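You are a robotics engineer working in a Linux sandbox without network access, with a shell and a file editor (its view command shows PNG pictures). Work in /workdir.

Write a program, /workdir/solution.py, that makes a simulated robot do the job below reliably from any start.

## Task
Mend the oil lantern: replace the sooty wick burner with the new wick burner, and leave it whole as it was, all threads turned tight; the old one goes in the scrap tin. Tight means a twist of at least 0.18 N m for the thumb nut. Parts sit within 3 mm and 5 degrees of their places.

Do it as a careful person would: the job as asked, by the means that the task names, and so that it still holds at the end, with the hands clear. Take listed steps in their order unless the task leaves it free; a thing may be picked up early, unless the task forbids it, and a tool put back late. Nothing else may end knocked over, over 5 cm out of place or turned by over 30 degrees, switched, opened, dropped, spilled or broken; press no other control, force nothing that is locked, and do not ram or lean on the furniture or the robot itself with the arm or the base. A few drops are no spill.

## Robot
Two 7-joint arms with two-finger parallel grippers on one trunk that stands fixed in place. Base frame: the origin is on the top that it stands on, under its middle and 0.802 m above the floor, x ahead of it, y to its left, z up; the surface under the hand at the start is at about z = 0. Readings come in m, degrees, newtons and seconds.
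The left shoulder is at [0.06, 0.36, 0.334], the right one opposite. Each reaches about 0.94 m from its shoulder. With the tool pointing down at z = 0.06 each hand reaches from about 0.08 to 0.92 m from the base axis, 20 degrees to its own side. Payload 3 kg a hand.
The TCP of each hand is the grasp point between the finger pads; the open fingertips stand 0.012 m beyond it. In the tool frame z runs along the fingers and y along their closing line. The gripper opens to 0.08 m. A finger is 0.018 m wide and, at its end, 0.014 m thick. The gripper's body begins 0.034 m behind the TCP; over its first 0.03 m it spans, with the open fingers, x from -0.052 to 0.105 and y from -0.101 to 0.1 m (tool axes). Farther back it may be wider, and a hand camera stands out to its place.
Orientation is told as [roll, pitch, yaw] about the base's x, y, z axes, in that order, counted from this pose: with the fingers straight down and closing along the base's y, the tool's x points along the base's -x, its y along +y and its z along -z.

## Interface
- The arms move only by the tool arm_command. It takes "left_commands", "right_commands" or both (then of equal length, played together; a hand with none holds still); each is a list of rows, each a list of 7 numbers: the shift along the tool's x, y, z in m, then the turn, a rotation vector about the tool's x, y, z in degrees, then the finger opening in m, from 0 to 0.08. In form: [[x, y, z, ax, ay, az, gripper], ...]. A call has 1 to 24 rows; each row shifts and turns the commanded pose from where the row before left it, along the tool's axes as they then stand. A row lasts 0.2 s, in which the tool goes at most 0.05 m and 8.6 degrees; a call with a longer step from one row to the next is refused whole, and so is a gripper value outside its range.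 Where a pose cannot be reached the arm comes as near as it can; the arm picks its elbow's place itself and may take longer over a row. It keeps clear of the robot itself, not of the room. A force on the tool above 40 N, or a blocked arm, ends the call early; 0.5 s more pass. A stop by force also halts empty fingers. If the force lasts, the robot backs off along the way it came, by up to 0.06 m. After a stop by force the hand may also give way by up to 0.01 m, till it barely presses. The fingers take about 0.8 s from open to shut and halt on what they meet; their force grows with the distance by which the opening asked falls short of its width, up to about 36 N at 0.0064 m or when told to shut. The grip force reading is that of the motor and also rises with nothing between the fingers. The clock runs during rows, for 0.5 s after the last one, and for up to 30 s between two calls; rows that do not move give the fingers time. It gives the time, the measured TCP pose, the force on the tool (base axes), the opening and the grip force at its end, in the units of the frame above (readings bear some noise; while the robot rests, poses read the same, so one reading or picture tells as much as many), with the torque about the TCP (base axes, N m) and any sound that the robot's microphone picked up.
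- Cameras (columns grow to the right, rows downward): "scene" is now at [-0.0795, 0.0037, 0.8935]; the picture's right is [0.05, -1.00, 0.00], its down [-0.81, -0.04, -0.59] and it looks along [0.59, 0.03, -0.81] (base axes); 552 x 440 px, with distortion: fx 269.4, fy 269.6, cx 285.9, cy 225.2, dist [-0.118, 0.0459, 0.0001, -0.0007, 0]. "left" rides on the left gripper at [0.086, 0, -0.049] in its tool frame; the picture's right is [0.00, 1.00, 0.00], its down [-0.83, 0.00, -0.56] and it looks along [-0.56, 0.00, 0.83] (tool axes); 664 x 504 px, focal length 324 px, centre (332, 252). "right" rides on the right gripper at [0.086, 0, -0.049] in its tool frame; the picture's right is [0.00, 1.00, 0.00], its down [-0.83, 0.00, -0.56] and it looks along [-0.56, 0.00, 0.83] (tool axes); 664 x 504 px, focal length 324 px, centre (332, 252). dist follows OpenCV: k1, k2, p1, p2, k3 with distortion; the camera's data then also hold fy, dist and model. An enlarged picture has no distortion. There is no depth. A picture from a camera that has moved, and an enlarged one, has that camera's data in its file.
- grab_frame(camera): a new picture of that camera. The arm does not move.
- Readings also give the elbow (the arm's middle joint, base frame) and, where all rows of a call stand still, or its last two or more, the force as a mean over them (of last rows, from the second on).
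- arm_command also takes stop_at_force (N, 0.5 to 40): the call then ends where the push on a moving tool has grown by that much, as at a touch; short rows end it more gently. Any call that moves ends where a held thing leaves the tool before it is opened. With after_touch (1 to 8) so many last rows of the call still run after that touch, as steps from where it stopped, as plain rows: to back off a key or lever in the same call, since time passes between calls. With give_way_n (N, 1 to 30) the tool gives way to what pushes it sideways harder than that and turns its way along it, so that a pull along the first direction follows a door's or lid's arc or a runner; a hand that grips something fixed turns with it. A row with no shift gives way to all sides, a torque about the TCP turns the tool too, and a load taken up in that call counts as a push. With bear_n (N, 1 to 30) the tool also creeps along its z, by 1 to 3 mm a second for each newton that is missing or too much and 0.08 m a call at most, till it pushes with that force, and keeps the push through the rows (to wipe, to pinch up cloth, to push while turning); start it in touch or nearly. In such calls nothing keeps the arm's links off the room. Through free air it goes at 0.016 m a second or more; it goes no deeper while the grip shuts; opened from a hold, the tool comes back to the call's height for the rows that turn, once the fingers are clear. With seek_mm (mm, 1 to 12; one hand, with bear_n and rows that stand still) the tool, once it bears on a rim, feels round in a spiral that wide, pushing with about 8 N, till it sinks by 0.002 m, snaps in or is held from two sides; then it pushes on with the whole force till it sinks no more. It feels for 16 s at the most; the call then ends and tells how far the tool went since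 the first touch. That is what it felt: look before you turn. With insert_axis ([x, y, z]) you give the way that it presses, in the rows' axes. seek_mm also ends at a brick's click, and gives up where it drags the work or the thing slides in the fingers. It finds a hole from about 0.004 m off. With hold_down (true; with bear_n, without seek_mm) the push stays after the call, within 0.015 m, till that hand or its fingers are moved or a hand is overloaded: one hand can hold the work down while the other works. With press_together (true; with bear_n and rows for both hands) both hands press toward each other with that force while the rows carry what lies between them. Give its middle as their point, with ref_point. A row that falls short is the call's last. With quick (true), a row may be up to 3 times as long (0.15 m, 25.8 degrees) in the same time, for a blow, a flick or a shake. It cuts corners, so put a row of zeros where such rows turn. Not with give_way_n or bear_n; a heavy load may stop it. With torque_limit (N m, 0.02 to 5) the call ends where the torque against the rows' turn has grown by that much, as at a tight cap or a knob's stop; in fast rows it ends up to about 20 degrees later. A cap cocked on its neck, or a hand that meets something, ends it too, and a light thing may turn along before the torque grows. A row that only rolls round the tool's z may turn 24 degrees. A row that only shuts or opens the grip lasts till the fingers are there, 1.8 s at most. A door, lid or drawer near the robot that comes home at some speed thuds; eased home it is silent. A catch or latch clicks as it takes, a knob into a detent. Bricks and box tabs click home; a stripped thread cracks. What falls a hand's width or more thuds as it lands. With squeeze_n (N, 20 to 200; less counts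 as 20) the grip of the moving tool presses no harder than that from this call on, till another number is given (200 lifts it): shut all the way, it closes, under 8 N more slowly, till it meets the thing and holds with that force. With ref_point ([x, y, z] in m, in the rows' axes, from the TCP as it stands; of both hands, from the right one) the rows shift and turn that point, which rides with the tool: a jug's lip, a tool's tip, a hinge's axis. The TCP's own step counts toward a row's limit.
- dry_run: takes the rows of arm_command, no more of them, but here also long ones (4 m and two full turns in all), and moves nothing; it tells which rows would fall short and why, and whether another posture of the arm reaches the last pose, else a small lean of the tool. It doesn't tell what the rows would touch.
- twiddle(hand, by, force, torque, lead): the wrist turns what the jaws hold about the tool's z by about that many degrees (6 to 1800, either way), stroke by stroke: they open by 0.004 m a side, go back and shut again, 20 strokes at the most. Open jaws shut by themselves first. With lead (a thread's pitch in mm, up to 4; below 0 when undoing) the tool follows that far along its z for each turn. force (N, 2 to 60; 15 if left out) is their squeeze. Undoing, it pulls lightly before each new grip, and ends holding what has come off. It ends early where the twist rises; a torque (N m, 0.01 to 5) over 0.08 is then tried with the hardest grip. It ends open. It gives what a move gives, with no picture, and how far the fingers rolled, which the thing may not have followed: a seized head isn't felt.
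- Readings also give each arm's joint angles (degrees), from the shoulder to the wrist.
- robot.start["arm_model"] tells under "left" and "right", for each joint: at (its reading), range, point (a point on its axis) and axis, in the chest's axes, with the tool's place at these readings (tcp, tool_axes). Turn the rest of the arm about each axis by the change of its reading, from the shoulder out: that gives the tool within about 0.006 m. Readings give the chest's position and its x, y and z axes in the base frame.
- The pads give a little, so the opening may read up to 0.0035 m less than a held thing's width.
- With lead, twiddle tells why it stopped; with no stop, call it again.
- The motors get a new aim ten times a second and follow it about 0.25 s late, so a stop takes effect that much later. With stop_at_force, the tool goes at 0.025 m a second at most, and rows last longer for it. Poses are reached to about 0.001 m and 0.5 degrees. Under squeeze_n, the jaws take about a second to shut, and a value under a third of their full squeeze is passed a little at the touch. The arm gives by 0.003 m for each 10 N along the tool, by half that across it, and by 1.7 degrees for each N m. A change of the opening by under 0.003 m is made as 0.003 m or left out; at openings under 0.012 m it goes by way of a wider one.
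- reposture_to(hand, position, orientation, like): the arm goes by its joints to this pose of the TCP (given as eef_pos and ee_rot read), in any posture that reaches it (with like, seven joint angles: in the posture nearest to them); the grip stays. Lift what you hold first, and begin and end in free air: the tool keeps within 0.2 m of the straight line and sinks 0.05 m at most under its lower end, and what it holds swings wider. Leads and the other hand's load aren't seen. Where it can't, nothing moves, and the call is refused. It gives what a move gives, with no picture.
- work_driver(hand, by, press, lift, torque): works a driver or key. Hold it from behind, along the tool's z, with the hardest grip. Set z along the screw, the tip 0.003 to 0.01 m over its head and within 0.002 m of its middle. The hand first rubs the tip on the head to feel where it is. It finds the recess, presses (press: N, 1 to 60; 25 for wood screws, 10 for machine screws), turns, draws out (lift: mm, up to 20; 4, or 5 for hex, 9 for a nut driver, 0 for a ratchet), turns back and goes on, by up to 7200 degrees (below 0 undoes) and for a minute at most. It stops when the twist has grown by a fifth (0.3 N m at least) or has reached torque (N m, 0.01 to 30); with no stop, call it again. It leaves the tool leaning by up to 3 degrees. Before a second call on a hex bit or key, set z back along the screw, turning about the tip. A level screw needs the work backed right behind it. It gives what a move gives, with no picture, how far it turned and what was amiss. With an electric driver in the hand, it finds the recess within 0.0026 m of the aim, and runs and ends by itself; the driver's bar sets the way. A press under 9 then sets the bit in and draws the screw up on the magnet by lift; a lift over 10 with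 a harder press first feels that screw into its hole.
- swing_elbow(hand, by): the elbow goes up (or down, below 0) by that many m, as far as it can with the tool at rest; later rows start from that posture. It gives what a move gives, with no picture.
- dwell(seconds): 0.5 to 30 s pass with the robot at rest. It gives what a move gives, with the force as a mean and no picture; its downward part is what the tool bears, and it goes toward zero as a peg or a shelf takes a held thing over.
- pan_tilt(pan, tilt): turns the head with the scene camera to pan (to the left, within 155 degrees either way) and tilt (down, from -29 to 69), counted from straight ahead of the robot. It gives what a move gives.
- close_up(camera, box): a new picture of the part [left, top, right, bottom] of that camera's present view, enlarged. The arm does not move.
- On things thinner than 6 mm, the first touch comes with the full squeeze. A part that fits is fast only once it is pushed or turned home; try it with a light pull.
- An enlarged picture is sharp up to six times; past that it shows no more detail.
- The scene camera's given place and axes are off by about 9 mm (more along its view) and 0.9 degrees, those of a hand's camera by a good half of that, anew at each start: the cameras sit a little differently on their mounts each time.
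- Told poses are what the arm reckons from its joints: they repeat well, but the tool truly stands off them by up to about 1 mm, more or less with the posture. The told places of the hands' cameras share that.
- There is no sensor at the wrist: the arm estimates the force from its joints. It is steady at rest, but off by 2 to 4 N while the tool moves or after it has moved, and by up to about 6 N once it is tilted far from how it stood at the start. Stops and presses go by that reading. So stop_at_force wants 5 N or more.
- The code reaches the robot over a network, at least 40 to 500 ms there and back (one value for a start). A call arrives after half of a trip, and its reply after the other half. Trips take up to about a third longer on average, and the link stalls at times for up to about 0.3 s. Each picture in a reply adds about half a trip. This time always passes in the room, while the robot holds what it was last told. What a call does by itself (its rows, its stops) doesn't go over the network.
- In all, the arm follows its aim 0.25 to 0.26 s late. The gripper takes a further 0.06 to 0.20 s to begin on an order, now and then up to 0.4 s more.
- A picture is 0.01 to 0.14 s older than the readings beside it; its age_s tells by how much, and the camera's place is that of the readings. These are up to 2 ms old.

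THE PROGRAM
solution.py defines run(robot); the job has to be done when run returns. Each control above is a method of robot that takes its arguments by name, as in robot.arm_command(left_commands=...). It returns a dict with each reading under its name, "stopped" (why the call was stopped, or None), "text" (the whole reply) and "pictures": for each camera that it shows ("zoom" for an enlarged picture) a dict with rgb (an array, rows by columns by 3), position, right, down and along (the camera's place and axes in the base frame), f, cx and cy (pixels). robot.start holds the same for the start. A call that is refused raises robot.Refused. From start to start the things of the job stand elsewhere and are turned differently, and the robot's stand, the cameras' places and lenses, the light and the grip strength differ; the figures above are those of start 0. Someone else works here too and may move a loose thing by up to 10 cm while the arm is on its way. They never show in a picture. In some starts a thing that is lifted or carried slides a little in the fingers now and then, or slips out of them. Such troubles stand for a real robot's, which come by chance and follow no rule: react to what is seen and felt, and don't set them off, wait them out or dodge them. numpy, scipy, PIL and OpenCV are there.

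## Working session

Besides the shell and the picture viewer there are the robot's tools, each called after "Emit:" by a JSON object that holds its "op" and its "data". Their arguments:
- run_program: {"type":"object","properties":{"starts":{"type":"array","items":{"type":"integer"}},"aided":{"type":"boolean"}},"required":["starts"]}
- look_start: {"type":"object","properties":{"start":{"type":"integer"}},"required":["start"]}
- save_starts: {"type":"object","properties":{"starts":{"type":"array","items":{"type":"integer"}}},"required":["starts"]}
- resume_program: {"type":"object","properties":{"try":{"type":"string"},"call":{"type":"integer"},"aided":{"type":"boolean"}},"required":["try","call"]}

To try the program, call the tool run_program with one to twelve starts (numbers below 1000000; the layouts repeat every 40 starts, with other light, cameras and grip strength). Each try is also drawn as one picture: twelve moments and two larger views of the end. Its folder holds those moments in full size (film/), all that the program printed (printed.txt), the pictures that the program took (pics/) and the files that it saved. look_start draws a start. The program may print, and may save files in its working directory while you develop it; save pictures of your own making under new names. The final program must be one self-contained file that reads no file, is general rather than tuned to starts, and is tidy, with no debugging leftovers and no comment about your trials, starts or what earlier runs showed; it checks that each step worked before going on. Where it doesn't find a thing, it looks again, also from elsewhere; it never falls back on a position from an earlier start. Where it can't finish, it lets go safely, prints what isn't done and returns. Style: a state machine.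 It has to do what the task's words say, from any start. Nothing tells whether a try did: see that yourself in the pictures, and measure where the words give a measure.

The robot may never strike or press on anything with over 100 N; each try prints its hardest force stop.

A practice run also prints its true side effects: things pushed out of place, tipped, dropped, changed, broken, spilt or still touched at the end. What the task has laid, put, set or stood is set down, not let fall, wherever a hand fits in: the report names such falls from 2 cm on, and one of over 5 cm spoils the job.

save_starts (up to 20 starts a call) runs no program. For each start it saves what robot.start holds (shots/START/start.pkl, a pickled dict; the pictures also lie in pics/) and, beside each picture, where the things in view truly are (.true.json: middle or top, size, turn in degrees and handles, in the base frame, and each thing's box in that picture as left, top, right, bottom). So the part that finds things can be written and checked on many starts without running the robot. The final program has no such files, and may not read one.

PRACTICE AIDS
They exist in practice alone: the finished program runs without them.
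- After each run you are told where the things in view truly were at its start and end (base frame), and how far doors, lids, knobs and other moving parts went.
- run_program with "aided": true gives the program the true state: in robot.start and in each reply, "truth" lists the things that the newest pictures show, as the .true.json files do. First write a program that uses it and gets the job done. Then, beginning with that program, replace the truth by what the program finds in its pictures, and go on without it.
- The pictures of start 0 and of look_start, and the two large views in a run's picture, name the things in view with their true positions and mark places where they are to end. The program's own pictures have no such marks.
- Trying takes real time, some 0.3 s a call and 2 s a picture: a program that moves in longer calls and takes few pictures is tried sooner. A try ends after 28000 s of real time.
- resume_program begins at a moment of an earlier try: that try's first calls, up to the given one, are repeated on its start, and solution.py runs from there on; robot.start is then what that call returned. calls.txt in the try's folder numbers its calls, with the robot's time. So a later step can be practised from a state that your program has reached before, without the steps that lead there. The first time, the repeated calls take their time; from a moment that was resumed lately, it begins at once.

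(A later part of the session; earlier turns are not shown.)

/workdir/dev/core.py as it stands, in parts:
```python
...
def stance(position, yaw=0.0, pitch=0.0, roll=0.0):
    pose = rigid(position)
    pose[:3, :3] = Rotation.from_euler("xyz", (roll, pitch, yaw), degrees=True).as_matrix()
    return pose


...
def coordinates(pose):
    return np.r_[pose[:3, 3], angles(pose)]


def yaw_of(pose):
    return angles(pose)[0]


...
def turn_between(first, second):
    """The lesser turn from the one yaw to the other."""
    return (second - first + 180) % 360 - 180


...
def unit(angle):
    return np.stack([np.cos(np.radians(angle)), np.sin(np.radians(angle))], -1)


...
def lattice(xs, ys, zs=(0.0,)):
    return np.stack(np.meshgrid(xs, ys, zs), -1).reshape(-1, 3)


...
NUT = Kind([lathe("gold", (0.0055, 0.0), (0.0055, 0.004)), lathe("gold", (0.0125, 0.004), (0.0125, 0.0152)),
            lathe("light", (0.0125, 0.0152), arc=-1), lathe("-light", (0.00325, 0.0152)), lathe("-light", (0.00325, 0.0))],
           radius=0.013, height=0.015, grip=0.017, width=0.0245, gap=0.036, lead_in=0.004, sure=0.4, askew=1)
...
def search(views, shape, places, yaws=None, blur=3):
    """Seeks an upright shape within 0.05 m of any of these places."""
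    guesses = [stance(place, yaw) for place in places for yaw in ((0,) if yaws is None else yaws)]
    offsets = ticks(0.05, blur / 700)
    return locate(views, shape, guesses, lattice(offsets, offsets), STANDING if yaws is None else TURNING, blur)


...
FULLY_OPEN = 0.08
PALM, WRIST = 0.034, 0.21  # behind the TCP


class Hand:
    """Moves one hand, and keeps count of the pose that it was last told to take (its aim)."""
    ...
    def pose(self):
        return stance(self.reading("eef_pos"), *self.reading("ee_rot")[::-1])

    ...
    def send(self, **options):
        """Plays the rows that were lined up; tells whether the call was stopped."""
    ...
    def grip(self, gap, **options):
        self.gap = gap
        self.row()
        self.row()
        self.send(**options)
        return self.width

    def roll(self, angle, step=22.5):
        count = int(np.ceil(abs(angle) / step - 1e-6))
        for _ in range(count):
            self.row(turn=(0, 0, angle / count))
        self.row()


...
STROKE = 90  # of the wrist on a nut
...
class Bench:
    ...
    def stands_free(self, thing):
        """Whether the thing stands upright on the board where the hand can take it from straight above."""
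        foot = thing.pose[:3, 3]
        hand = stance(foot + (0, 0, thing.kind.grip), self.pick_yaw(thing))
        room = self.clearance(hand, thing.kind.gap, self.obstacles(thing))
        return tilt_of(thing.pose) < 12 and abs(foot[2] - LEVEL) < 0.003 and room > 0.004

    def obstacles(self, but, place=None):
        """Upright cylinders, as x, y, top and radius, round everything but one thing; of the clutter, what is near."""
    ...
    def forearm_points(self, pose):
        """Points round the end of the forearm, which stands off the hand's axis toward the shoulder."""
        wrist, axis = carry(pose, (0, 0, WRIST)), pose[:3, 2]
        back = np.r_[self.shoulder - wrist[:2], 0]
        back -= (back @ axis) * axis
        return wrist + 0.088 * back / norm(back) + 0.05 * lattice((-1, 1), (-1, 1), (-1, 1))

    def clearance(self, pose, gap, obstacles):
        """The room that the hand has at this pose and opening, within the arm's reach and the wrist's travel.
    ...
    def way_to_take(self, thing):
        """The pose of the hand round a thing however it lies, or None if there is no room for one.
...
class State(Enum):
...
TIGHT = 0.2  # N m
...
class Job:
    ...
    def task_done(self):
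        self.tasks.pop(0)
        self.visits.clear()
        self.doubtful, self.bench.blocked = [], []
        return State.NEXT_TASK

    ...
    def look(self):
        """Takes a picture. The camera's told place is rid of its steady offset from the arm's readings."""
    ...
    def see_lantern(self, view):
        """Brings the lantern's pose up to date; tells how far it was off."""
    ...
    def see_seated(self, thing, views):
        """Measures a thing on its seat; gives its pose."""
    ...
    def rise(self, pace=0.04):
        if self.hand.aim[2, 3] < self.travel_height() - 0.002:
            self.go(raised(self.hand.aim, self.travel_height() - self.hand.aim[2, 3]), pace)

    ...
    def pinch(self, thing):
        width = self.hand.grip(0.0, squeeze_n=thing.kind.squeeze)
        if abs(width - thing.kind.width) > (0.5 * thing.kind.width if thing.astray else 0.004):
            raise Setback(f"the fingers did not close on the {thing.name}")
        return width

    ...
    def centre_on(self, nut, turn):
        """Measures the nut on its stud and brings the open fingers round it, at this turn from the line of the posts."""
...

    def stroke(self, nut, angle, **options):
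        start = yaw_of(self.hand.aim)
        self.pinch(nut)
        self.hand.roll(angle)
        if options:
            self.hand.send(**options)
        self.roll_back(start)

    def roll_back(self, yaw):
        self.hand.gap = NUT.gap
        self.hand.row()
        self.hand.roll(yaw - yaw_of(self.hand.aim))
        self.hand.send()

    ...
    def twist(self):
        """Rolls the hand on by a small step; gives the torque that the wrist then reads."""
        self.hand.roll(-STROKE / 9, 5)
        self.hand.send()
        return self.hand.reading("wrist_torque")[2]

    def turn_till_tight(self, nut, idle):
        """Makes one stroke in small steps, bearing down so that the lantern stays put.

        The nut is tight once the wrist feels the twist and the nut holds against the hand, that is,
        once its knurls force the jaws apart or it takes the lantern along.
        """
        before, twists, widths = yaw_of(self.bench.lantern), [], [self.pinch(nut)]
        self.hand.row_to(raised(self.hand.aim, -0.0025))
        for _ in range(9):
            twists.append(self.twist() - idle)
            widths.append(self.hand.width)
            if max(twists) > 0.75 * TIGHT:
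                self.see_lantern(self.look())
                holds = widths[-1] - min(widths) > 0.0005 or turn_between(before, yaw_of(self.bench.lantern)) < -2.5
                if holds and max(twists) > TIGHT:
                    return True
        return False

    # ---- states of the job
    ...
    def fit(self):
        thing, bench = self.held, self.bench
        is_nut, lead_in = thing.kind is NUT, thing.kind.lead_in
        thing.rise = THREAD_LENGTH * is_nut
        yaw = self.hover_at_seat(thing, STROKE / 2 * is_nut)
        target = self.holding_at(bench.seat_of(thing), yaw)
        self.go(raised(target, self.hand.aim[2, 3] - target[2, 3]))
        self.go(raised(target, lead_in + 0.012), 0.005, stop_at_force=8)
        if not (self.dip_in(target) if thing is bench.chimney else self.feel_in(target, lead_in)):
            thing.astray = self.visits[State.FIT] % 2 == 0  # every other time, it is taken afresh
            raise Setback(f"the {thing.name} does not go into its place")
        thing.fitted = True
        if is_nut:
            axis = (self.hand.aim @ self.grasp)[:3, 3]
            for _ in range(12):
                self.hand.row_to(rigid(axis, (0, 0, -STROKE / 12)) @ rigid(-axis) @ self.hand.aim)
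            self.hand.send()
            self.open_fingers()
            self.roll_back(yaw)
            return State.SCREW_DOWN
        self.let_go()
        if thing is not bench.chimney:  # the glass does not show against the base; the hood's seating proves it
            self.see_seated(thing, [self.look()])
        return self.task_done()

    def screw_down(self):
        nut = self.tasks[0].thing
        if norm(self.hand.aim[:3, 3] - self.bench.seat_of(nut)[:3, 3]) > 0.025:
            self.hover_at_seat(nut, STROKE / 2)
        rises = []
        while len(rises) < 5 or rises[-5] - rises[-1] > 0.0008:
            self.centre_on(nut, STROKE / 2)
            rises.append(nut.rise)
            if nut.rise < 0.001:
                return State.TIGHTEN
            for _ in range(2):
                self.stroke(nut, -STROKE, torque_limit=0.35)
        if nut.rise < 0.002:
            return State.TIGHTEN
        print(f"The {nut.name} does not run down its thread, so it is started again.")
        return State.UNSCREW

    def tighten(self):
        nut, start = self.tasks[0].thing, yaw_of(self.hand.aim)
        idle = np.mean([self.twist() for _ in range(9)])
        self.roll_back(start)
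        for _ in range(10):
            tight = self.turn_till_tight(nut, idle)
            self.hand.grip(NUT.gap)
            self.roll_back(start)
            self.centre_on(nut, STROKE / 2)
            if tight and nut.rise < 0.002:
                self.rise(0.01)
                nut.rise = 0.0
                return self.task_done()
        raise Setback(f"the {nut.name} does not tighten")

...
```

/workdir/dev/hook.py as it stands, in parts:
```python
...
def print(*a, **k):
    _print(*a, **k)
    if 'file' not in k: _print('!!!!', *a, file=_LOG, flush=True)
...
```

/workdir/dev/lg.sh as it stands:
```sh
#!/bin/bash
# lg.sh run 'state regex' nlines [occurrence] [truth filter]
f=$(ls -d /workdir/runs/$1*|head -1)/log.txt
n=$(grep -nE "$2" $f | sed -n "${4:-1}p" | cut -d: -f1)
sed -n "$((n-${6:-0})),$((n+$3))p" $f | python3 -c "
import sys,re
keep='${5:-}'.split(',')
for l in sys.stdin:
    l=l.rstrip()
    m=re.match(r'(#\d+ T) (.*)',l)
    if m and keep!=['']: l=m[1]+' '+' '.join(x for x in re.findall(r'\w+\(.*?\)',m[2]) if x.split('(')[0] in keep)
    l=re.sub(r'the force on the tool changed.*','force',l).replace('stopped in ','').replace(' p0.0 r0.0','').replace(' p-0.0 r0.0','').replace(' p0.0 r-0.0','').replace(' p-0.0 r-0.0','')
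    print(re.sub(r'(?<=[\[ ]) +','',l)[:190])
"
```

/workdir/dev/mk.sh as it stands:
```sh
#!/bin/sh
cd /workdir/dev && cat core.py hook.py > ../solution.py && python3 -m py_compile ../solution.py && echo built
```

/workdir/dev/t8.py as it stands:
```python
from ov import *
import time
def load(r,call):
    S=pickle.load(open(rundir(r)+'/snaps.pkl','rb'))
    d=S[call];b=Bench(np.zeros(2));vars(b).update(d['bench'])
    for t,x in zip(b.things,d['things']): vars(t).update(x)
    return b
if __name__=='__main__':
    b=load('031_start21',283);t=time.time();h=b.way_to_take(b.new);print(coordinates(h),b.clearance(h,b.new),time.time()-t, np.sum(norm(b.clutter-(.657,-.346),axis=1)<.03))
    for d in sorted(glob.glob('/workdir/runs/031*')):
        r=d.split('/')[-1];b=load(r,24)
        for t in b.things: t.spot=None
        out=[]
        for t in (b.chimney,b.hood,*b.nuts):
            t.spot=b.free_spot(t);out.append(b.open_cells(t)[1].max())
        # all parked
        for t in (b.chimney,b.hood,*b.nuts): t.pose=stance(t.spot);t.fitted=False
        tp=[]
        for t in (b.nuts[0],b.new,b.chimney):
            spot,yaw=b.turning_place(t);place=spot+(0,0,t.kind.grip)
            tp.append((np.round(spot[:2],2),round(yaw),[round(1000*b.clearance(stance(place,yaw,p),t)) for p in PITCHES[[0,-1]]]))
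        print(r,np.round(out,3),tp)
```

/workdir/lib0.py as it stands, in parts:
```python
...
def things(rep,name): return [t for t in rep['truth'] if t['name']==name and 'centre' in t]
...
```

```bash
cd /workdir/dev; ./lg.sh 045_start64 'lantern is not where' 1 1 L,n 36 | cut -c1-150
```

```text
#436 937s r 2r (702.6,-274.7,174.4) y105.0 p-0.1 r-0.1 e[0.1 0.1 -0.3] [0. 0.1 0.1] F[-2.7 -1.6 -2.1] Tz0.1 w24.7/0 J-9,29,18,104,-12,49,-90 sque200
#437 939s r 5r (702.6,-274.7,174.4) y15.0 p-0.1 r0.1 e[0.4 -0.5 -0.7] [-0.2 0.4 -0.2] F[-2.7 -0.5 -2.2] Tz0.21 w24.7/0 J5,28,3,104,-2,49,-6 torq0.35
#438 942s r 7r (702.6,-274.7,174.4) y105.0 p-0.1 r-0.1 e[0.1 -0. -0.5] [0.1 0.1 0.2] F[-2.2 -0.5 0.8] Tz0.15 w35.7/36 J-9,29,18,104,-12,49,-90
#439 T L(730,-231,10 y58) n(703,-275,156 y-114) n(737,-488,10 y38)
 [128] see_lantern.fit [439] (729.1,-232.0,10.0) y59.7 q0.67 0.1s
 [129] see_seated.fit [439] (702.5,-276.0,156.8) y59.7 q0.82 0.0s
#440 944s r 2r (702.4,-276.0,173.8) y104.7 e[0.1 0.3 0. ] [0.2 0. 0.1] F[-1.9 -0.4 0.2] Tz0.18 w35.7/36 J-9,29,18,104,-12,49,-90
#441 945s r 2r (702.5,-275.9,173.8) y104.8 p-0.0 r0.1 e[-0.1 0.2 -0.1] [0.1 0. 0. ] F[-1.3 -0.3 0.3] Tz0.21 w23.9/0 J-9,29,18,104,-12,49,-90 sque200
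#442 947s r 5r (702.5,-275.9,173.8) y14.8 p0.1 r0.0 e[-0.2 0.1 -0.3] [-0.1 -0.1 -0. ] F[-2.7 -0.4 -1.1] Tz0.14 w23.9/0 J4,28,3,104,-2,48,-6 torq0.35
#443 949s r 6r (702.5,-275.9,173.8) y104.8 p-0.0 r0.1 e[-0.3 0.5 -0.4] [-0.2 0.3 -0.1] F[-2. 0.2 -2.2] Tz0.2 w35.7/36 J-9,29,18,104,-12,49,-90
#444 951s r 2r (702.5,-275.9,173.8) y104.8 p-0.0 r0.1 e[-0.1 0.1 -0.6] [-0.1 0.3 -0.1] F[-0.9 -0.1 -1.9] Tz0.19 w24.7/0 J-9,29,18,104,-12,49,-90 sque2
#445 954s r 5r (702.5,-275.9,173.8) y14.8 p0.1 r0.0 e[0.2 -0.1 -0.8] [-0.1 0.2 -0.1] F[2.1 0.6 -3.1] Tz0.25 w24.7/0 J4,28,3,104,-2,48,-6 torq0.35
#446 957s r 6r (702.5,-275.9,173.8) y104.8 p-0.0 r0.1 e[-0.2 0.1 0.7] [-0.2 0.2 0.2] F[-0.3 -1.1 -0.9] Tz0.16 w35.7/36 J-9,29,18,104,-12,49,-90
#447 T L(730,-232,10 y58) n(703,-276,156 y67) n(737,-488,10 y38)
 [130] see_lantern.fit [447] (729.1,-232.6,10.0) y59.3 q0.72 0.0s
 [131] see_seated.fit [447] (702.3,-276.8,156.4) y59.3 q0.85 0.0s
#448 959s r 2r (702.3,-276.8,173.4) y104.3 e[-0.2 -0.4 -0.1] [-0.2 0.2 0.4] F[-1. 0.3 -1.2] Tz0.11 w35.7/36 J-9,29,18,104,-12,49,-89
#449 960s r 2r (702.2,-277.0,173.3) y104.2 p0.1 r0.2 e[-0. 0. 0.1] [-0.2 0.1 0.1] F[-0.7 -0.3 -0.8] Tz0.12 w23.9/0 J-9,29,18,104,-12,49,-89 sque200
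#450 962s r 5r (702.2,-277.0,173.3) y14.2 p0.2 r-0.1 e[-0.1 -0.4 -0.1] [0. -0. 0.1] F[-4.4 1.1 0. ] Tz0.29 w23.6/0 J4,28,3,104,-2,48,-6 torq0.35
#451 965s r 7r (702.2,-277.0,173.3) y104.2 p0.1 r0.2 e[-0. -0.1 -0. ] [0.1 0.1 -0. ] F[-0.9 -0.3 -0.4] Tz0.2 w35.7/36 J-9,29,18,104,-12,49,-90
#452 966s r 2r (702.2,-277.0,173.3) y104.2 p0.1 r0.2 e[0.1 -0.3 0.3] [0. 0.1 -0.1] F[-0.2 -0.1 -0.7] Tz0.17 w24.7/0 J-9,29,18,104,-12,49,-89 sque200
#453 968s r 5r (702.2,-277.0,173.3) y14.2 p0.2 r-0.1 e[0.3 -0.2 0.2] [41.3 -0.3 0.1] F[-1.1 -1.8 -1. ] Tz-0.04 w23.9/0 J-2,28,10,104,-6,48,-44 torq0.3
#454 970s r 5r (702.5,-277.2,173.5) y104.2 p-0.1 r-0.1 e[-0.3 0.4 -0.5] [0.5 0.2 0.2] F[-0.5 0.2 -0.2] Tz0.16 w35.7/36 J-9,29,18,104,-12,49,-90
#455 T L(730,-233,10 y58) n(702,-277,155 y-53) n(737,-488,10 y38)
 [132] see_lantern.fit [455] (729.2,-233.6,10.0) y59.0 q0.73 0.1s
 [133] see_seated.fit [455] (702.3,-278.1,156.2) y59.0 q0.82 0.0s
#456 972s r 2r (702.3,-278.1,173.2) y104.0 e[-0.6 0.3 0. ] [0.1 0.1 0. ] F[-1.2 0.9 0. ] Tz0.21 w35.7/36 J-9,29,18,104,-12,49,-89
#457 973s r 2r (702.0,-277.9,173.2) y104.0 p0.1 r-0.0 e[-0. 0.1 0. ] [0.1 0. 0. ] F[0.2 0.9 -0.2] Tz0.2 w24.3/0 J-9,29,18,104,-12,49,-89 sque200
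#458 974s r 5r (702.0,-277.9,173.2) y14.0 p-0.0 r-0.1 e[-0. -0.7 -0.2] [66.1 0. 0.1] F[0.5 -2.2 0. ] Tz0.37 w23.9/0 J-6,28,14,104,-9,48,-67 torq0.35 r
#459 976s r 4r (702.0,-278.6,173.0) y104.0 e[-0.4 0.8 -0.4] [0.1 0.1 0.1] F[1.3 0.9 -3.3] Tz0.2 w36.1/36 J-9,29,18,104,-12,49,-89
#460 978s r 2r (702.0,-278.6,173.0) y104.0 e[-0.2 0.8 -0.3] [-0.1 0.1 0.1] F[1.9 1.1 -3.3] Tz0.17 w24.7/0 J-9,29,18,104,-12,49,-89 sque200
#461 980s r 5r (702.0,-278.6,173.0) y14.0 e[-0.1 -0.1 -0.6] [16.2 -0.1 0. ] F[0.4 -1.8 -2.4] Tz0.19 w23.9/0 J2,28,6,105,-4,48,-21 torq0.35 row 5 : the
#462 982s r 6r (701.9,-278.7,172.4) y104.0 p-0.0 r-0.1 e[-0.7 -1.4 1.5] [-0.1 0.1 -0.2] F[-5.1 -4. 2.2] Tz0.03 w35.0/36 J-10,28,18,105,-12,48,-89
#463 T L(756,-277,10 y-1) n(704,-276,156 y-115) n(737,-488,10 y38)
 [134] see_lantern.fit [463] (731.4,-232.9,10.0) y57.7 q0.36 0.1s
 [135] see_lantern.locate [463] (726.2,-230.1,10.0) y64.3 q0.38 0.4s
!!!! SCREW_DOWN: the lantern is not where it was
== NEXT_TASK first thumb nut t=982 call 463
```

```bash
cd /workdir/dev; cat > t20.py <<'EOF'
import re,glob,numpy as np
rows=[]
for d in sorted(glob.glob('/workdir/runs/045*')+glob.glob('/workdir/runs/039*')):
    st='';R={};L=[]
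    for l in open(d+'/log.txt'):
        m=re.match(r'== (\w+) (\w+)',l)
        if m: st,name=m[1],m[2]
        m=re.search(r'see_seated.fit \[\d+\] \(.*?,.*?,(.*?)\)',l)
        if m and name in('first','second'): R.setdefault((name,st),[]).append(float(m[1])-155.2)
        m=re.search(r'#\d+ T L\((\S+?),(\S+?),\S+ y(\S+?)\)',l)
        if m and st in('SCREW_DOWN','TIGHTEN'): L.append((name,st,*map(float,m.groups())))
    for n in('first','second'):
        try:
            u,s,t=R[n,'UNSCREW'],R[n,'SCREW_DOWN'],R[n,'TIGHTEN']
            ys=[x[4] for x in L if x[0]==n and x[1]=='SCREW_DOWN'];yt=[x[4] for x in L if x[0]==n and x[1]=='TIGHTEN']
            print(d[-11:],n[0],f'u0 {u[1]:.1f} utop {u[-1]:.1f} s0 {s[0]:.1f} s_end {s[-1]:.1f} t_end {t[-1]:.1f} nt {len(t)} dragS {ys[-1]-ys[0]:.0f} dragT {yt[-1]-ys[-1]:.0f}')
        except Exception as e: pass
EOF
python3 t20.py
```

```text
039_start40 f u0 0.6 utop 6.4 s0 6.5 s_end 0.5 t_end 0.5 nt 1 dragS 5 dragT 0
039_start40 s u0 0.5 utop 6.3 s0 6.3 s_end 0.8 t_end 0.3 nt 2 dragS -7 dragT -2
039_start41 f u0 0.2 utop 6.1 s0 6.2 s_end 0.7 t_end 0.2 nt 2 dragS -6 dragT -1
039_start41 s u0 0.2 utop 6.1 s0 6.2 s_end 0.6 t_end 0.8 nt 2 dragS 1 dragT 0
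039_start42 f u0 0.3 utop 6.1 s0 5.8 s_end 0.6 t_end -0.1 nt 4 dragS 0 dragT -1
039_start42 s u0 -0.1 utop 5.8 s0 5.8 s_end 1.0 t_end 0.1 nt 4 dragS 0 dragT -2
039_start43 f u0 0.1 utop 6.3 s0 5.9 s_end 0.6 t_end 0.3 nt 2 dragS -3 dragT 0
039_start43 s u0 0.2 utop 6.2 s0 5.8 s_end 0.9 t_end 0.3 nt 4 dragS -2 dragT -1
039_start44 f u0 0.3 utop 6.0 s0 5.9 s_end 0.7 t_end 0.2 nt 2 dragS 3 dragT 0
039_start44 s u0 0.3 utop 6.2 s0 5.7 s_end 0.9 t_end 0.2 nt 4 dragS -2 dragT -3
039_start45 f u0 0.4 utop 6.1 s0 6.4 s_end 0.9 t_end 1.0 nt 1 dragS 1 dragT -9
039_start45 s u0 0.3 utop 6.2 s0 6.1 s_end 0.7 t_end 0.4 nt 2 dragS -1 dragT -3
039_start46 f u0 0.4 utop 6.2 s0 6.0 s_end 0.9 t_end 0.5 nt 4 dragS 0 dragT 0
039_start46 s u0 0.1 utop 5.8 s0 5.7 s_end 0.6 t_end 0.2 nt 4 dragS -1 dragT 0
039_start47 f u0 0.4 utop 6.1 s0 6.0 s_end 0.9 t_end 0.1 nt 4 dragS 2 dragT 0
039_start47 s u0 0.1 utop 6.0 s0 5.8 s_end 0.9 t_end 0.3 nt 4 dragS -1 dragT -2
039_start48 f u0 0.5 utop 6.3 s0 6.0 s_end 0.8 t_end 0.4 nt 3 dragS 3 dragT -10
039_start48 s u0 0.3 utop 6.0 s0 6.0 s_end 0.5 t_end 0.7 nt 2 dragS -4 dragT -1
039_start49 f u0 0.3 utop 6.2 s0 5.7 s_end 0.9 t_end 0.2 nt 4 dragS 1 dragT 0
039_start49 s u0 0.2 utop 6.1 s0 6.0 s_end 0.7 t_end 0.1 nt 4 dragS -1 dragT -1
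039_start50 f u0 0.4 utop 5.8 s0 6.2 s_end 0.7 t_end 0.7 nt 2 dragS 0 dragT 0
039_start50 s u0 0.1 utop 5.7 s0 6.2 s_end 0.4 t_end 0.5 nt 2 dragS -5 dragT 0
045_start59 f u0 0.3 utop 6.3 s0 5.7 s_end 0.7 t_end 0.1 nt 4 dragS -1 dragT 0
045_start59 s u0 0.4 utop 6.3 s0 6.0 s_end 0.4 t_end 0.2 nt 2 dragS -1 dragT -1
045_start60 f u0 0.7 utop 6.7 s0 6.5 s_end 0.7 t_end 0.8 nt 1 dragS -7 dragT 0
045_start60 s u0 0.6 utop 6.4 s0 5.6 s_end 0.8 t_end 0.3 nt 4 dragS 1 dragT 0
045_start61 f u0 0.3 utop 6.1 s0 5.8 s_end 0.9 t_end 0.1 nt 4 dragS 0 dragT 0
045_start61 s u0 0.0 utop 5.9 s0 5.8 s_end 0.9 t_end 0.1 nt 4 dragS 1 dragT -1
045_start62 f u0 0.3 utop 6.1 s0 5.8 s_end 0.7 t_end 0.1 nt 2 dragS 3 dragT -9
045_start62 s u0 0.3 utop 6.0 s0 5.8 s_end 0.7 t_end 0.3 nt 4 dragS -2 dragT -2
045_start63 f u0 0.2 utop 6.3 s0 6.0 s_end 0.5 t_end 0.3 nt 2 dragS -2 dragT -1
045_start63 s u0 0.2 utop 6.2 s0 5.9 s_end 0.6 t_end 0.4 nt 2 dragS -1 dragT 0
045_start64 f u0 0.8 utop 6.4 s0 6.7 s_end 0.9 t_end 0.8 nt 1 dragS -58 dragT 0
045_start64 s u0 0.1 utop 5.8 s0 6.3 s_end 0.8 t_end 0.4 nt 1 dragS -2 dragT 45
045_start65 f u0 0.2 utop 6.1 s0 5.7 s_end 0.9 t_end 0.2 nt 4 dragS 2 dragT -1
045_start65 s u0 0.2 utop 5.8 s0 6.1 s_end 0.5 t_end 0.1 nt 2 dragS -3 dragT 0
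045_start66 f u0 0.2 utop 6.3 s0 5.9 s_end 0.8 t_end 0.4 nt 4 dragS 0 dragT 0
045_start66 s u0 0.3 utop 6.0 s0 5.7 s_end 0.9 t_end 0.4 nt 4 dragS 0 dragT -1
045_start67 f u0 0.1 utop 6.1 s0 5.8 s_end 0.7 t_end 0.1 nt 4 dragS -1 dragT -1
045_start67 s u0 0.0 utop 6.3 s0 5.8 s_end 0.6 t_end -0.1 nt 4 dragS 0 dragT 0
045_start68 f u0 0.1 utop 6.1 s0 6.1 s_end 0.1 t_end 0.2 nt 5 dragS -71 dragT 0
045_start68 s u0 0.5 utop 6.1 s0 6.0 s_end 0.7 t_end 0.1 nt 2 dragS -5 dragT 60
045_start69 f u0 0.6 utop 6.4 s0 5.8 s_end 0.9 t_end 0.1 nt 2 dragS 1 dragT -2
045_start69 s u0 0.5 utop 6.1 s0 5.5 s_end 0.6 t_end 0.0 nt 4 dragS 3 dragT 0
045_start70 f u0 0.1 utop 6.3 s0 5.7 s_end 0.6 t_end 0.1 nt 4 dragS 1 dragT 0
045_start70 s u0 -0.3 utop 5.7 s0 5.9 s_end 0.7 t_end -0.1 nt 4 dragS -3 dragT -1
```

```bash
cd /workdir/dev; ./lg.sh 045_start68 'TIGHTEN: the lantern has turned' 1 1 L 44 | sed 's/ J[-0-9,]*//; s/ e\[[^]]*\] \[[^]]*\]//' | cut -c1-120
```

```text
#503 993s r 3r (623.8,-129.6,170.3) y-52.1 F[-0.2 3.4 3.7] Tz0.23 w23.8/0
#504 994s r 3r (623.8,-129.6,170.3) y-62.1 F[-0.8 2.1 3.5] Tz0.29 w23.8/0
#505 T L(583,-99,10 y143)
 [152] see_lantern.fit [505] (582.3,-97.4,10.0) y142.7 q0.65 0.0s
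#506 996s r 3r (623.8,-129.6,170.3) y-72.1 F[-0.8 3.3 4.1] Tz0.33 w23.8/0
#507 T L(583,-99,10 y143)
 [153] see_lantern.fit [507] (582.3,-97.5,10.0) y143.3 q0.61 0.1s
#508 998s r 3r (623.8,-129.6,170.3) y-82.1 F[-2.2 4.5 4.3] Tz0.37 w23.8/0
#509 T L(583,-99,10 y143)
 [154] see_lantern.fit [509] (582.4,-98.0,10.0) y143.9 q0.64 0.1s
#510 1000s r 2r (623.8,-129.6,170.3) y-82.1 F[-1.2 1.8 1.1] Tz0.33 w35.9/36
#511 1002s r 6r (623.8,-129.6,170.3) y7.4 F[-0.3 1. -0.1] Tz0.21 w35.9/36
#512 T L(583,-99,10 y143)
 [155] see_lantern.fit [512] (582.9,-98.1,10.0) y142.1 q0.74 0.1s
 [156] see_seated.fit [512] (624.4,-130.0,155.4) y142.1 q0.83 0.0s
#513 1004s r 2r (624.3,-129.9,172.4) y7.1 F[-0.9 1.5 0.6] Tz0.18 w35.9/36
#514 1005s r 2r (624.4,-129.7,172.4) y7.2 p0.0 r0.1 F[-0.7 1.4 0.8] Tz0.2 w24.6/0 sque200
#515 1006s r 4r (624.4,-129.7,169.9) y-2.8 p0.0 r0.1 F[1.8 0. 4. ] Tz0.3 w24.6/0
#516 T L(583,-99,10 y143)
 [157] see_lantern.fit [516] (583.4,-98.1,10.0) y142.5 q0.85 0.0s
#517 1008s r 3r (624.4,-129.7,169.9) y-12.8 p0.0 r0.1 F[0.6 1. 4.1] Tz0.3 w24.6/0
#518 T L(583,-99,10 y143)
 [158] see_lantern.fit [518] (583.0,-98.2,10.0) y142.6 q0.79 0.1s
#519 1010s r 3r (624.4,-129.7,169.9) y-22.8 p0.1 r0.1 F[-0.5 1.6 6. ] Tz0.28 w24.2/0
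#520 T L(583,-99,10 y143)
 [159] see_lantern.fit [520] (582.2,-98.7,10.0) y143.3 q0.77 0.1s
#521 1012s r 3r (624.4,-129.7,169.9) y-32.8 p0.1 r0.1 F[-1.9 0.7 4.4] Tz0.28 w23.8/0
#522 T L(583,-99,10 y143)
 [160] see_lantern.fit [522] (582.3,-98.3,10.0) y143.3 q0.78 0.1s
#523 1014s r 3r (624.4,-129.7,169.9) y-42.8 p0.1 r0.1 F[-0.8 -0.1 5.3] Tz0.41 w23.8/0
#524 T L(583,-99,10 y143)
 [161] see_lantern.fit [524] (582.1,-98.6,10.0) y143.2 q0.86 0.0s
#525 1015s r 3r (624.4,-129.7,169.9) y-52.8 p0.1 r0.0 F[1.4 1.4 3.4] Tz0.62 w23.8/0
#526 T L(583,-99,10 y143)
 [162] see_lantern.fit [526] (582.3,-98.1,10.0) y143.0 q0.79 0.1s
#527 1017s r 3r (624.4,-129.7,169.9) y-62.8 p0.1 r0.0 F[-1.1 3.8 3.8] Tz0.39 w23.8/0
#528 T L(589,-89,10 y132)
 [163] see_lantern.fit [528] (585.7,-90.1,10.0) y135.5 q0.45 0.1s
 [164] see_lantern.locate [528] (587.8,-88.0,10.0) y132.2 q0.77 0.4s
#529 1020s r 2r (624.4,-129.7,169.9) y-62.8 p0.1 r0.0 F[-0.5 -0.4 0.3] Tz0.24 w35.9/36
#530 1022s r 6r (624.4,-129.7,169.9) y7.4 p-0.0 r0.1 F[-1. 0.2 0.2] Tz0.11 w35.9/36
#531 T L(589,-89,10 y132)
 [165] see_lantern.fit [531] (589.1,-88.4,10.0) y131.7 q0.86 0.1s
 [166] see_seated.fit [531] (623.5,-127.3,155.5) y131.7 q0.78 0.0s
!!!! TIGHTEN: the lantern has turned farther than the wrist can follow
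== NEXT_TASK first thumb nut t=1022 call 531
```

```bash
cd /workdir/dev; ./lg.sh 045_start68 'TIGHTEN: the lantern has turned' 50 1 L 0 | sed 's/ J[-0-9,]*//; s/ e\[[^]]*\] \[[^]]*\]//' | cut -c1-110 | grep -v "see_lantern.fit" | tail -40
```

```text
#536 T L(589,-89,10 y132)
 [169] see_seated.fit [536] (624.2,-126.9,155.9) y132.5 q0.87 0.0s
#537 1038s r 15r (624.1,-126.9,173.0) y177.5 F[-0.1 0.3 2.9] Tz0.29 w35.9/36 stop8
#538 T L(589,-89,10 y132)
 [171] see_seated.fit [538] (625.0,-126.9,155.7) y132.8 q0.65 0.0s
#539 1039s r 2r (625.0,-126.8,172.8) y177.8 F[-0.9 -0.4 2.1] Tz0.27 w35.9/36
== TIGHTEN first thumb nut t=1039 call 539
#540 1041s r 3r (624.9,-126.8,173.0) y167.7 p0.1 r-0.0 F[-1. 0.8 2.3] Tz0.25 w35.9/36
#541 1042s r 3r (624.9,-126.8,173.0) y157.7 p0.1 r-0.1 F[0. -0.2 1.3] Tz0.19 w35.9/36
#542 1043s r 3r (624.9,-126.8,173.0) y147.7 p0.1 r-0.1 F[-0.3 0.5 1.9] Tz0.33 w35.9/36
#543 1045s r 3r (624.9,-126.8,173.0) y137.7 p0.1 r-0.1 F[-0.8 0.3 0.6] Tz0.2 w35.9/36
#544 1046s r 3r (624.9,-126.8,173.0) y127.7 p0.1 r-0.1 F[-0.4 0.7 0.7] Tz0.31 w35.9/36
#545 1047s r 3r (624.9,-126.8,173.0) y117.7 p0.1 r-0.1 F[-1. 0.7 1. ] Tz0.46 w35.9/36
#546 1049s r 3r (624.9,-126.8,173.0) y107.7 p0.1 r-0.1 F[-0.1 1.5 0. ] Tz0.19 w35.9/36
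#547 1050s r 3r (624.9,-126.8,173.0) y97.7 p0.0 r-0.1 F[-0.5 0.1 0.4] Tz0.07 w35.9/36
#548 1051s r 3r (624.9,-126.8,173.0) y87.7 p-0.0 r-0.1 F[0.7 1. 1.7] Tz0.02 w35.9/36
#549 1053s r 6r (624.9,-126.8,173.0) y177.7 p0.1 r-0.0 F[-0.7 0. -0.2] Tz0.15 w35.9/36
#550 1055s r 2r (624.9,-126.8,173.0) y177.7 p0.1 r-0.0 F[0.6 -1.8 0.5] Tz0.17 w24.6/0 sque200
#551 1056s r 4r (624.9,-126.8,170.5) y167.7 p0.1 r-0.0 F[1.2 -3.4 5.9] Tz0.2 w24.6/0
#552 1057s r 3r (624.9,-126.8,170.5) y157.7 p0.1 r-0.1 F[-2.7 -2.8 4.8] Tz0.15 w23.8/0
#553 1059s r 3r (624.9,-126.8,170.5) y147.7 p0.1 r-0.1 F[-6. -2.3 5. ] Tz0.31 w23.8/0
#554 1060s r 3r (624.9,-126.8,170.5) y137.7 p0.1 r-0.1 F[-5.1 2.6 6.4] Tz0.26 w23.8/0
#555 1062s r 3r (624.9,-126.8,170.5) y127.7 p0.1 r-0.1 F[-3.7 4.1 4.8] Tz0.12 w23.8/0
#556 1063s r 3r (624.9,-126.8,170.5) y117.7 p0.1 r-0.1 F[-1.8 5.2 4.6] Tz0.15 w23.8/0
#557 1064s r 3r (624.9,-126.8,170.5) y107.7 p0.1 r-0.1 F[0.2 4.4 3.1] Tz0.22 w23.8/0
#558 1066s r 3r (624.9,-126.8,170.5) y97.7 p0.0 r-0.1 F[2.3 5.9 2.1] Tz0.23 w23.8/0
#559 1067s r 3r (624.9,-126.8,170.5) y87.7 p-0.0 r-0.1 F[1.2 4.7 3.3] Tz0.14 w23.8/0
#560 1069s r 2r (624.9,-126.8,170.5) y87.7 p-0.0 r-0.1 F[-1.8 1.5 0.4] Tz0.09 w35.9/36
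#561 1071s r 6r (624.9,-126.8,170.5) y177.7 p0.1 r-0.0 F[3.3 5.8 4.5] Tz0.0 w36.3/36
#562 T L(635,-67,9 y77 t1)
 [173] see_lantern.locate [562] (593.4,-75.2,10.0) y124.6 q0.29 0.6s
!!!! TIGHTEN: the lantern is not where it was
== NEXT_TASK first thumb nut t=1071 call 562
#563 1074s r 10r (626.3,-124.3,227.2) y177.9 p0.5 r-0.8 F[-0.7 -0.3 -1. ] Tz0.29 w35.9/36
#564 1076s r 2r (626.3,-124.3,227.2) y177.9 p0.5 r-0.8 F[-0.1 0. -0.1] Tz0.33 w35.9/36
== FIND_LANTERN first thumb nut t=1076 call 564
#565 1080s r 16r (548.1,-137.2,323.6) y89.0 p0.2 r-0.4 F[0.3 0.7 -0.2] Tz0.08 w35.9/36
#566 1083s r 16r (470.0,-150.0,420.0) y-0.0 F[-0.2 1. 1.2] Tz0.19 w35.9/36
#567 T L(635,-71,10 y75)
#568 1086s r 9r (470.0,30.0,420.0) y-0.0 F[0.1 -0.5 1.4] Tz0.18 w35.9/36
```

```bash
cd /workdir/dev; python3 - <<'EOF'
s=open('core.py').read()
def rep(a,b,n=1):
    global s
    assert s.count(a)==n,(a,s.count(a))
    s=s.replace(a,b)
rep('''    def stroke(self, nut, angle, **options):
        start = yaw_of(self.hand.aim)
        self.pinch(nut)
        self.hand.roll(angle)
        if options:
            self.hand.send(**options)
        self.roll_back(start)
''','''    def stroke(self, nut, angle, **limit):
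        """Turns the nut, lets go and turns back; tells whether the limit cut that short."""
        start = yaw_of(self.hand.aim)
        self.pinch(nut)
        self.hand.roll(angle)
        stopped = bool(limit) and self.hand.send(**limit)
        self.roll_back(start)
        return stopped
''')
rep('''        The nut is tight once the wrist feels the twist and the nut holds against the hand, that is,
        once its knurls force the jaws apart or it takes the lantern along.
''','''        The nut is tight once the wrist feels the twist and the nut holds against the hand, that is,
        its knurls force the jaws apart or the lantern stirs. To drag the lantern round takes more than that twist.
''')
rep('''        for _ in range(9):
            twists.append(self.twist() - idle)
            widths.append(self.hand.width)
            if max(twists) > 0.75 * TIGHT:
                self.see_lantern(self.look())
                holds = widths[-1] - min(widths) > 0.0005 or turn_between(before, yaw_of(self.bench.lantern)) < -2.5
                if holds and max(twists) > TIGHT:
                    return True
        return False
''','''        for step in range(9):
            twists.append(self.twist() - idle)
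            widths.append(self.hand.width)
            if step % 2 or max(twists) > 0.75 * TIGHT:
                self.see_lantern(self.look())
                dragged = turn_between(yaw_of(self.bench.lantern), before)
                holds = widths[-1] - min(widths) > 0.0005 or dragged > 2.5
                if holds and max(twists) > TIGHT or dragged > 8:
                    return True
        return False
''')
rep('''        rises = []
        while len(rises) < 5 or rises[-5] - rises[-1] > 0.0008:
            self.centre_on(nut, STROKE / 2)
            rises.append(nut.rise)
            if nut.rise < 0.001:
                return State.TIGHTEN
            for _ in range(2):
                self.stroke(nut, -STROKE, torque_limit=0.35)
''','''        rises, stiff = [], False
        while len(rises) < 5 or rises[-5] - rises[-1] > 0.0008:
            self.centre_on(nut, STROKE / 2)
            rises.append(nut.rise)
            if stiff or nut.rise < 0.0013:
                return State.TIGHTEN
            stiff = any(self.stroke(nut, -STROKE, torque_limit=0.35) and nut.rise < 0.002 for _ in range(2))
''')
rep('''        for _ in range(10):
            tight = self.turn_till_tight(nut, idle)
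            self.hand.grip(NUT.gap)
            self.roll_back(start)
            self.centre_on(nut, STROKE / 2)
            if tight and nut.rise < 0.002:
                self.rise(0.01)
                nut.rise = 0.0
                return self.task_done()
''','''        for _ in range(12):
            tight = self.turn_till_tight(nut, idle)
            self.hand.grip(NUT.gap)
            self.roll_back(start)
            if tight:
                self.see_seated(nut, [self.look()])
                if nut.rise < 0.002:
                    self.rise(0.01)
                    nut.rise = 0.0
                    return self.task_done()
            self.centre_on(nut, STROKE / 2)
''')
open('core.py','w').write(s)
EOF
N=40 python3 rc.py 045_start66 | cut -c1-150; ./lg.sh 045_start66 'PICK_UP: the hand was stopped' 0 1 n 12 | sed 's/ J[-0-9,]*//' | cut -c1-150
```

```text
--- 045_start66
FIT: the first thumb nut slipped out of the fingers #354 at [591, -184, 232]
    [108] q0.85 5.9s tilt2 head-78 mid[ 618. -189. 18.] T n(617,-189,10 y52) n(498,40,10 y98)
   #367 PICK_UP  J11,35,6,118,-7,26,-105 stop8 the right forearm leant on something, up to 44 N 
   #368 PICK_UP  J10,32,7,119,-6,30,-106 stop20 the right forearm leant on something, up to 8 N 
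PICK_UP: the hand was stopped on its way #368 at [617, -190, 60]
   #375 PICK_UP  J5,36,12,118,-15,27,-160 stop8 the right forearm leant on something, up to 46 N
   #376 PICK_UP  J3,32,13,119,-14,30,-161 stop20 the right forearm leant on something, up to 11 
PICK_UP: the hand was stopped on its way #376 at [617, -189, 59]
   RETRIEVE@379
   STAND_UP@387
STAND_UP: the first thumb nut slipped out of the fingers #389 at [668, -509, 79]
    [115] q0.76 6.0s tilt2 head56 mid[ 666. -509. 18.] T n(666,-509,10 y8) n(498,40,10 y98)
   #407 FIT  J5,15,-17,116,5,50,-11  heard: thud | hardest press of base, trunk or arm so fa
FIT: the first thumb nut slipped out of the fingers #407 at [644, -470, 232]
    [119] q0.82 4.9s tilt2 head97 mid[ 658. -490. 18.] T n(658,-490,10 y44) n(498,40,10 y98)
   #425 FIT  J10,10,-16,122,3,48,-15  heard: thud | hardest press of base, trunk or arm so f
FIT: the first thumb nut slipped out of the fingers #425 at [620, -422, 232]
    [123] q0.88 5.0s tilt1 head-15 mid[ 633. -447. 18.] T n(633,-447,10 y96) n(498,40,10 y98)
   #441 PICK_UP  J12,17,-21,120,9,44,-6  heard: thud | hardest press of base, trunk or arm so fa
PICK_UP: the first thumb nut slipped out of the fingers #441 at [632, -447, 186]
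    [127] q0.87 5.4s tilt1 head-102 mid[ 701. -398. 18.] T n(701,-398,10 y-30) n(498,40,10 y98)
 [107] see_fallen.fit [357, 359, 361] (464.4,-182.8,161.0) y35.7 q0.06 0.1s tilt0 head0 mid[464. -183. 169.]
 [108] see_fallen.locate [357, 359, 361] (617.5,-188.3,10.2) y0.7 p0.4 r2.1 q0.85 5.9s tilt2 head-78 mid[618. -189. 18.]
== PICK_UP first thumb nut t=705 call 361
#362 714s r 8r (653.7,-236.2,227.2) y127.1 e[-0.1 -0. -0.7] [0.2 -0.2 -0. ] F[-0.9 -0.2 -1.8] Tz0.08 w36.0/36
#363 T n(617,-189,10 y52) n(498,40,10 y98)
 [109] see_standing.search [363] (617.5,-188.8,10.0) y0.0 q0.74 0.0s
#364 716s r 6r (617.5,-188.8,227.2) y127.1 e[0.1 -0.2 0.3] [-0.2 0.1 0.1] F[-0.6 -1.5 -0.5] Tz0.06 w36.0/36
#365 718s r 9r (617.5,-188.8,60.0) y127.1 e[0.1 -0.2 0.4] [-0.2 0. 0.1] F[0.8 0. 1.5] Tz0.1 w36.0/36
#366 T n(617,-189,10 y52) n(498,40,10 y98)
 [110] see_standing.search [366] (617.7,-189.2,10.0) y0.0 q0.86 0.0s
#367 721s r 11r (617.7,-189.1,27.0) y127.1 e[4.6 2. 7.1] [-0.1 0.4 -0.7] F[-0.5 -0.8 0. ] Tz0.09 w36.0/36 stop8 the right forearm leant on something, 
#368 723s r 7r (617.6,-188.9,60.2) y127.0 e[-1. -0.7 -0.5] [-0.1 -0.3 -0. ] F[0.5 -1.9 -1.5] Tz0.08 w36.0/36 stop20 the right forearm leant on somethi
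!!!! PICK_UP: the hand was stopped on its way
```

```bash
cd /workdir/dev; python3 - <<'EOF'
s=open('core.py').read()
def rep(a,b,n=1):
    global s
    assert s.count(a)==n,(a,s.count(a))
    s=s.replace(a,b)
rep('''        back -= (back @ axis) * axis
        return wrist + 0.088 * back / norm(back) + 0.05 * lattice((-1, 1), (-1, 1), (-1, 1))
''','''        left = np.cross(back, axis) / norm(np.cross(back, axis))
        return wrist + FOREARM_END @ np.array([np.cross(axis, left), left, axis])
''')
rep('''PALM, WRIST = 0.034, 0.21  # behind the TCP
''','''PALM, WRIST = 0.034, 0.21  # behind the TCP
FOREARM_END = np.array([(0.088 + 0.058 * x, y, 0.058 * z)  # from the wrist: back, to the left and up
                        for x, z in unit(np.arange(180, 361, 30)) for y in np.arange(-0.06, 0.11, 0.027)])
''')
open('core.py','w').write(s)
EOF
python3 - <<'EOF'
import sys; sys.path.insert(0,'/workdir/dev')
from t8 import *
b=load('045_start66',361); n=b.nuts[0]
print(coordinates(n.pose), b.forearm_points(stance((0.617,-0.36,0.027),30)).min(0), b.forearm_points(stance((0.617,-0.36,0.027),30)).max(0))
print(b.stands_free(n)); h=b.way_to_take(n); print(coordinates(h), b.clearance(h,0.036,b.obstacles(n)))
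# normal pick-ups must stay free
bad=0;tot=0
for d in sorted(glob.glob('/workdir/runs/045*')+glob.glob('/workdir/runs/039*')):
    r=d.split('/')[-1];S=pickle.load(open(d+'/snaps.pkl','rb'))
    calls=[int(l.split()[-1]) for l in open(d+'/log.txt') if l.startswith('== PICK_UP')]
    for c in calls:
        if c not in S: continue
        b=load(r,c);t=b.things[S[c]['tasks'][0][0]];tot+=1
        if not b.stands_free(t): print(r,c,t.name,np.round(t.pose[:3,3],3),np.round(b.lantern[:3,3],3))
print(tot)
EOF
```

```text
[ 0.6175 -0.1883  0.01    0.6541  0.      0.    ] [ 0.471 -0.42   0.179] [ 0.587 -0.258  0.237]
False
[  0.6175  -0.1883   0.027  110.     -15.       0.    ] 0.010574646431628407
045_start66 361 first thumb nut [ 0.617 -0.188  0.01 ] [ 0.505 -0.153  0.01 ]
045_start66 369 first thumb nut [ 0.618 -0.189  0.01 ] [ 0.505 -0.153  0.01 ]
045_start66 377 first thumb nut [ 0.618 -0.189  0.01 ] [ 0.505 -0.153  0.01 ]
131
```

```bash
cd /workdir/dev; ./mk.sh
```

```text
built
```

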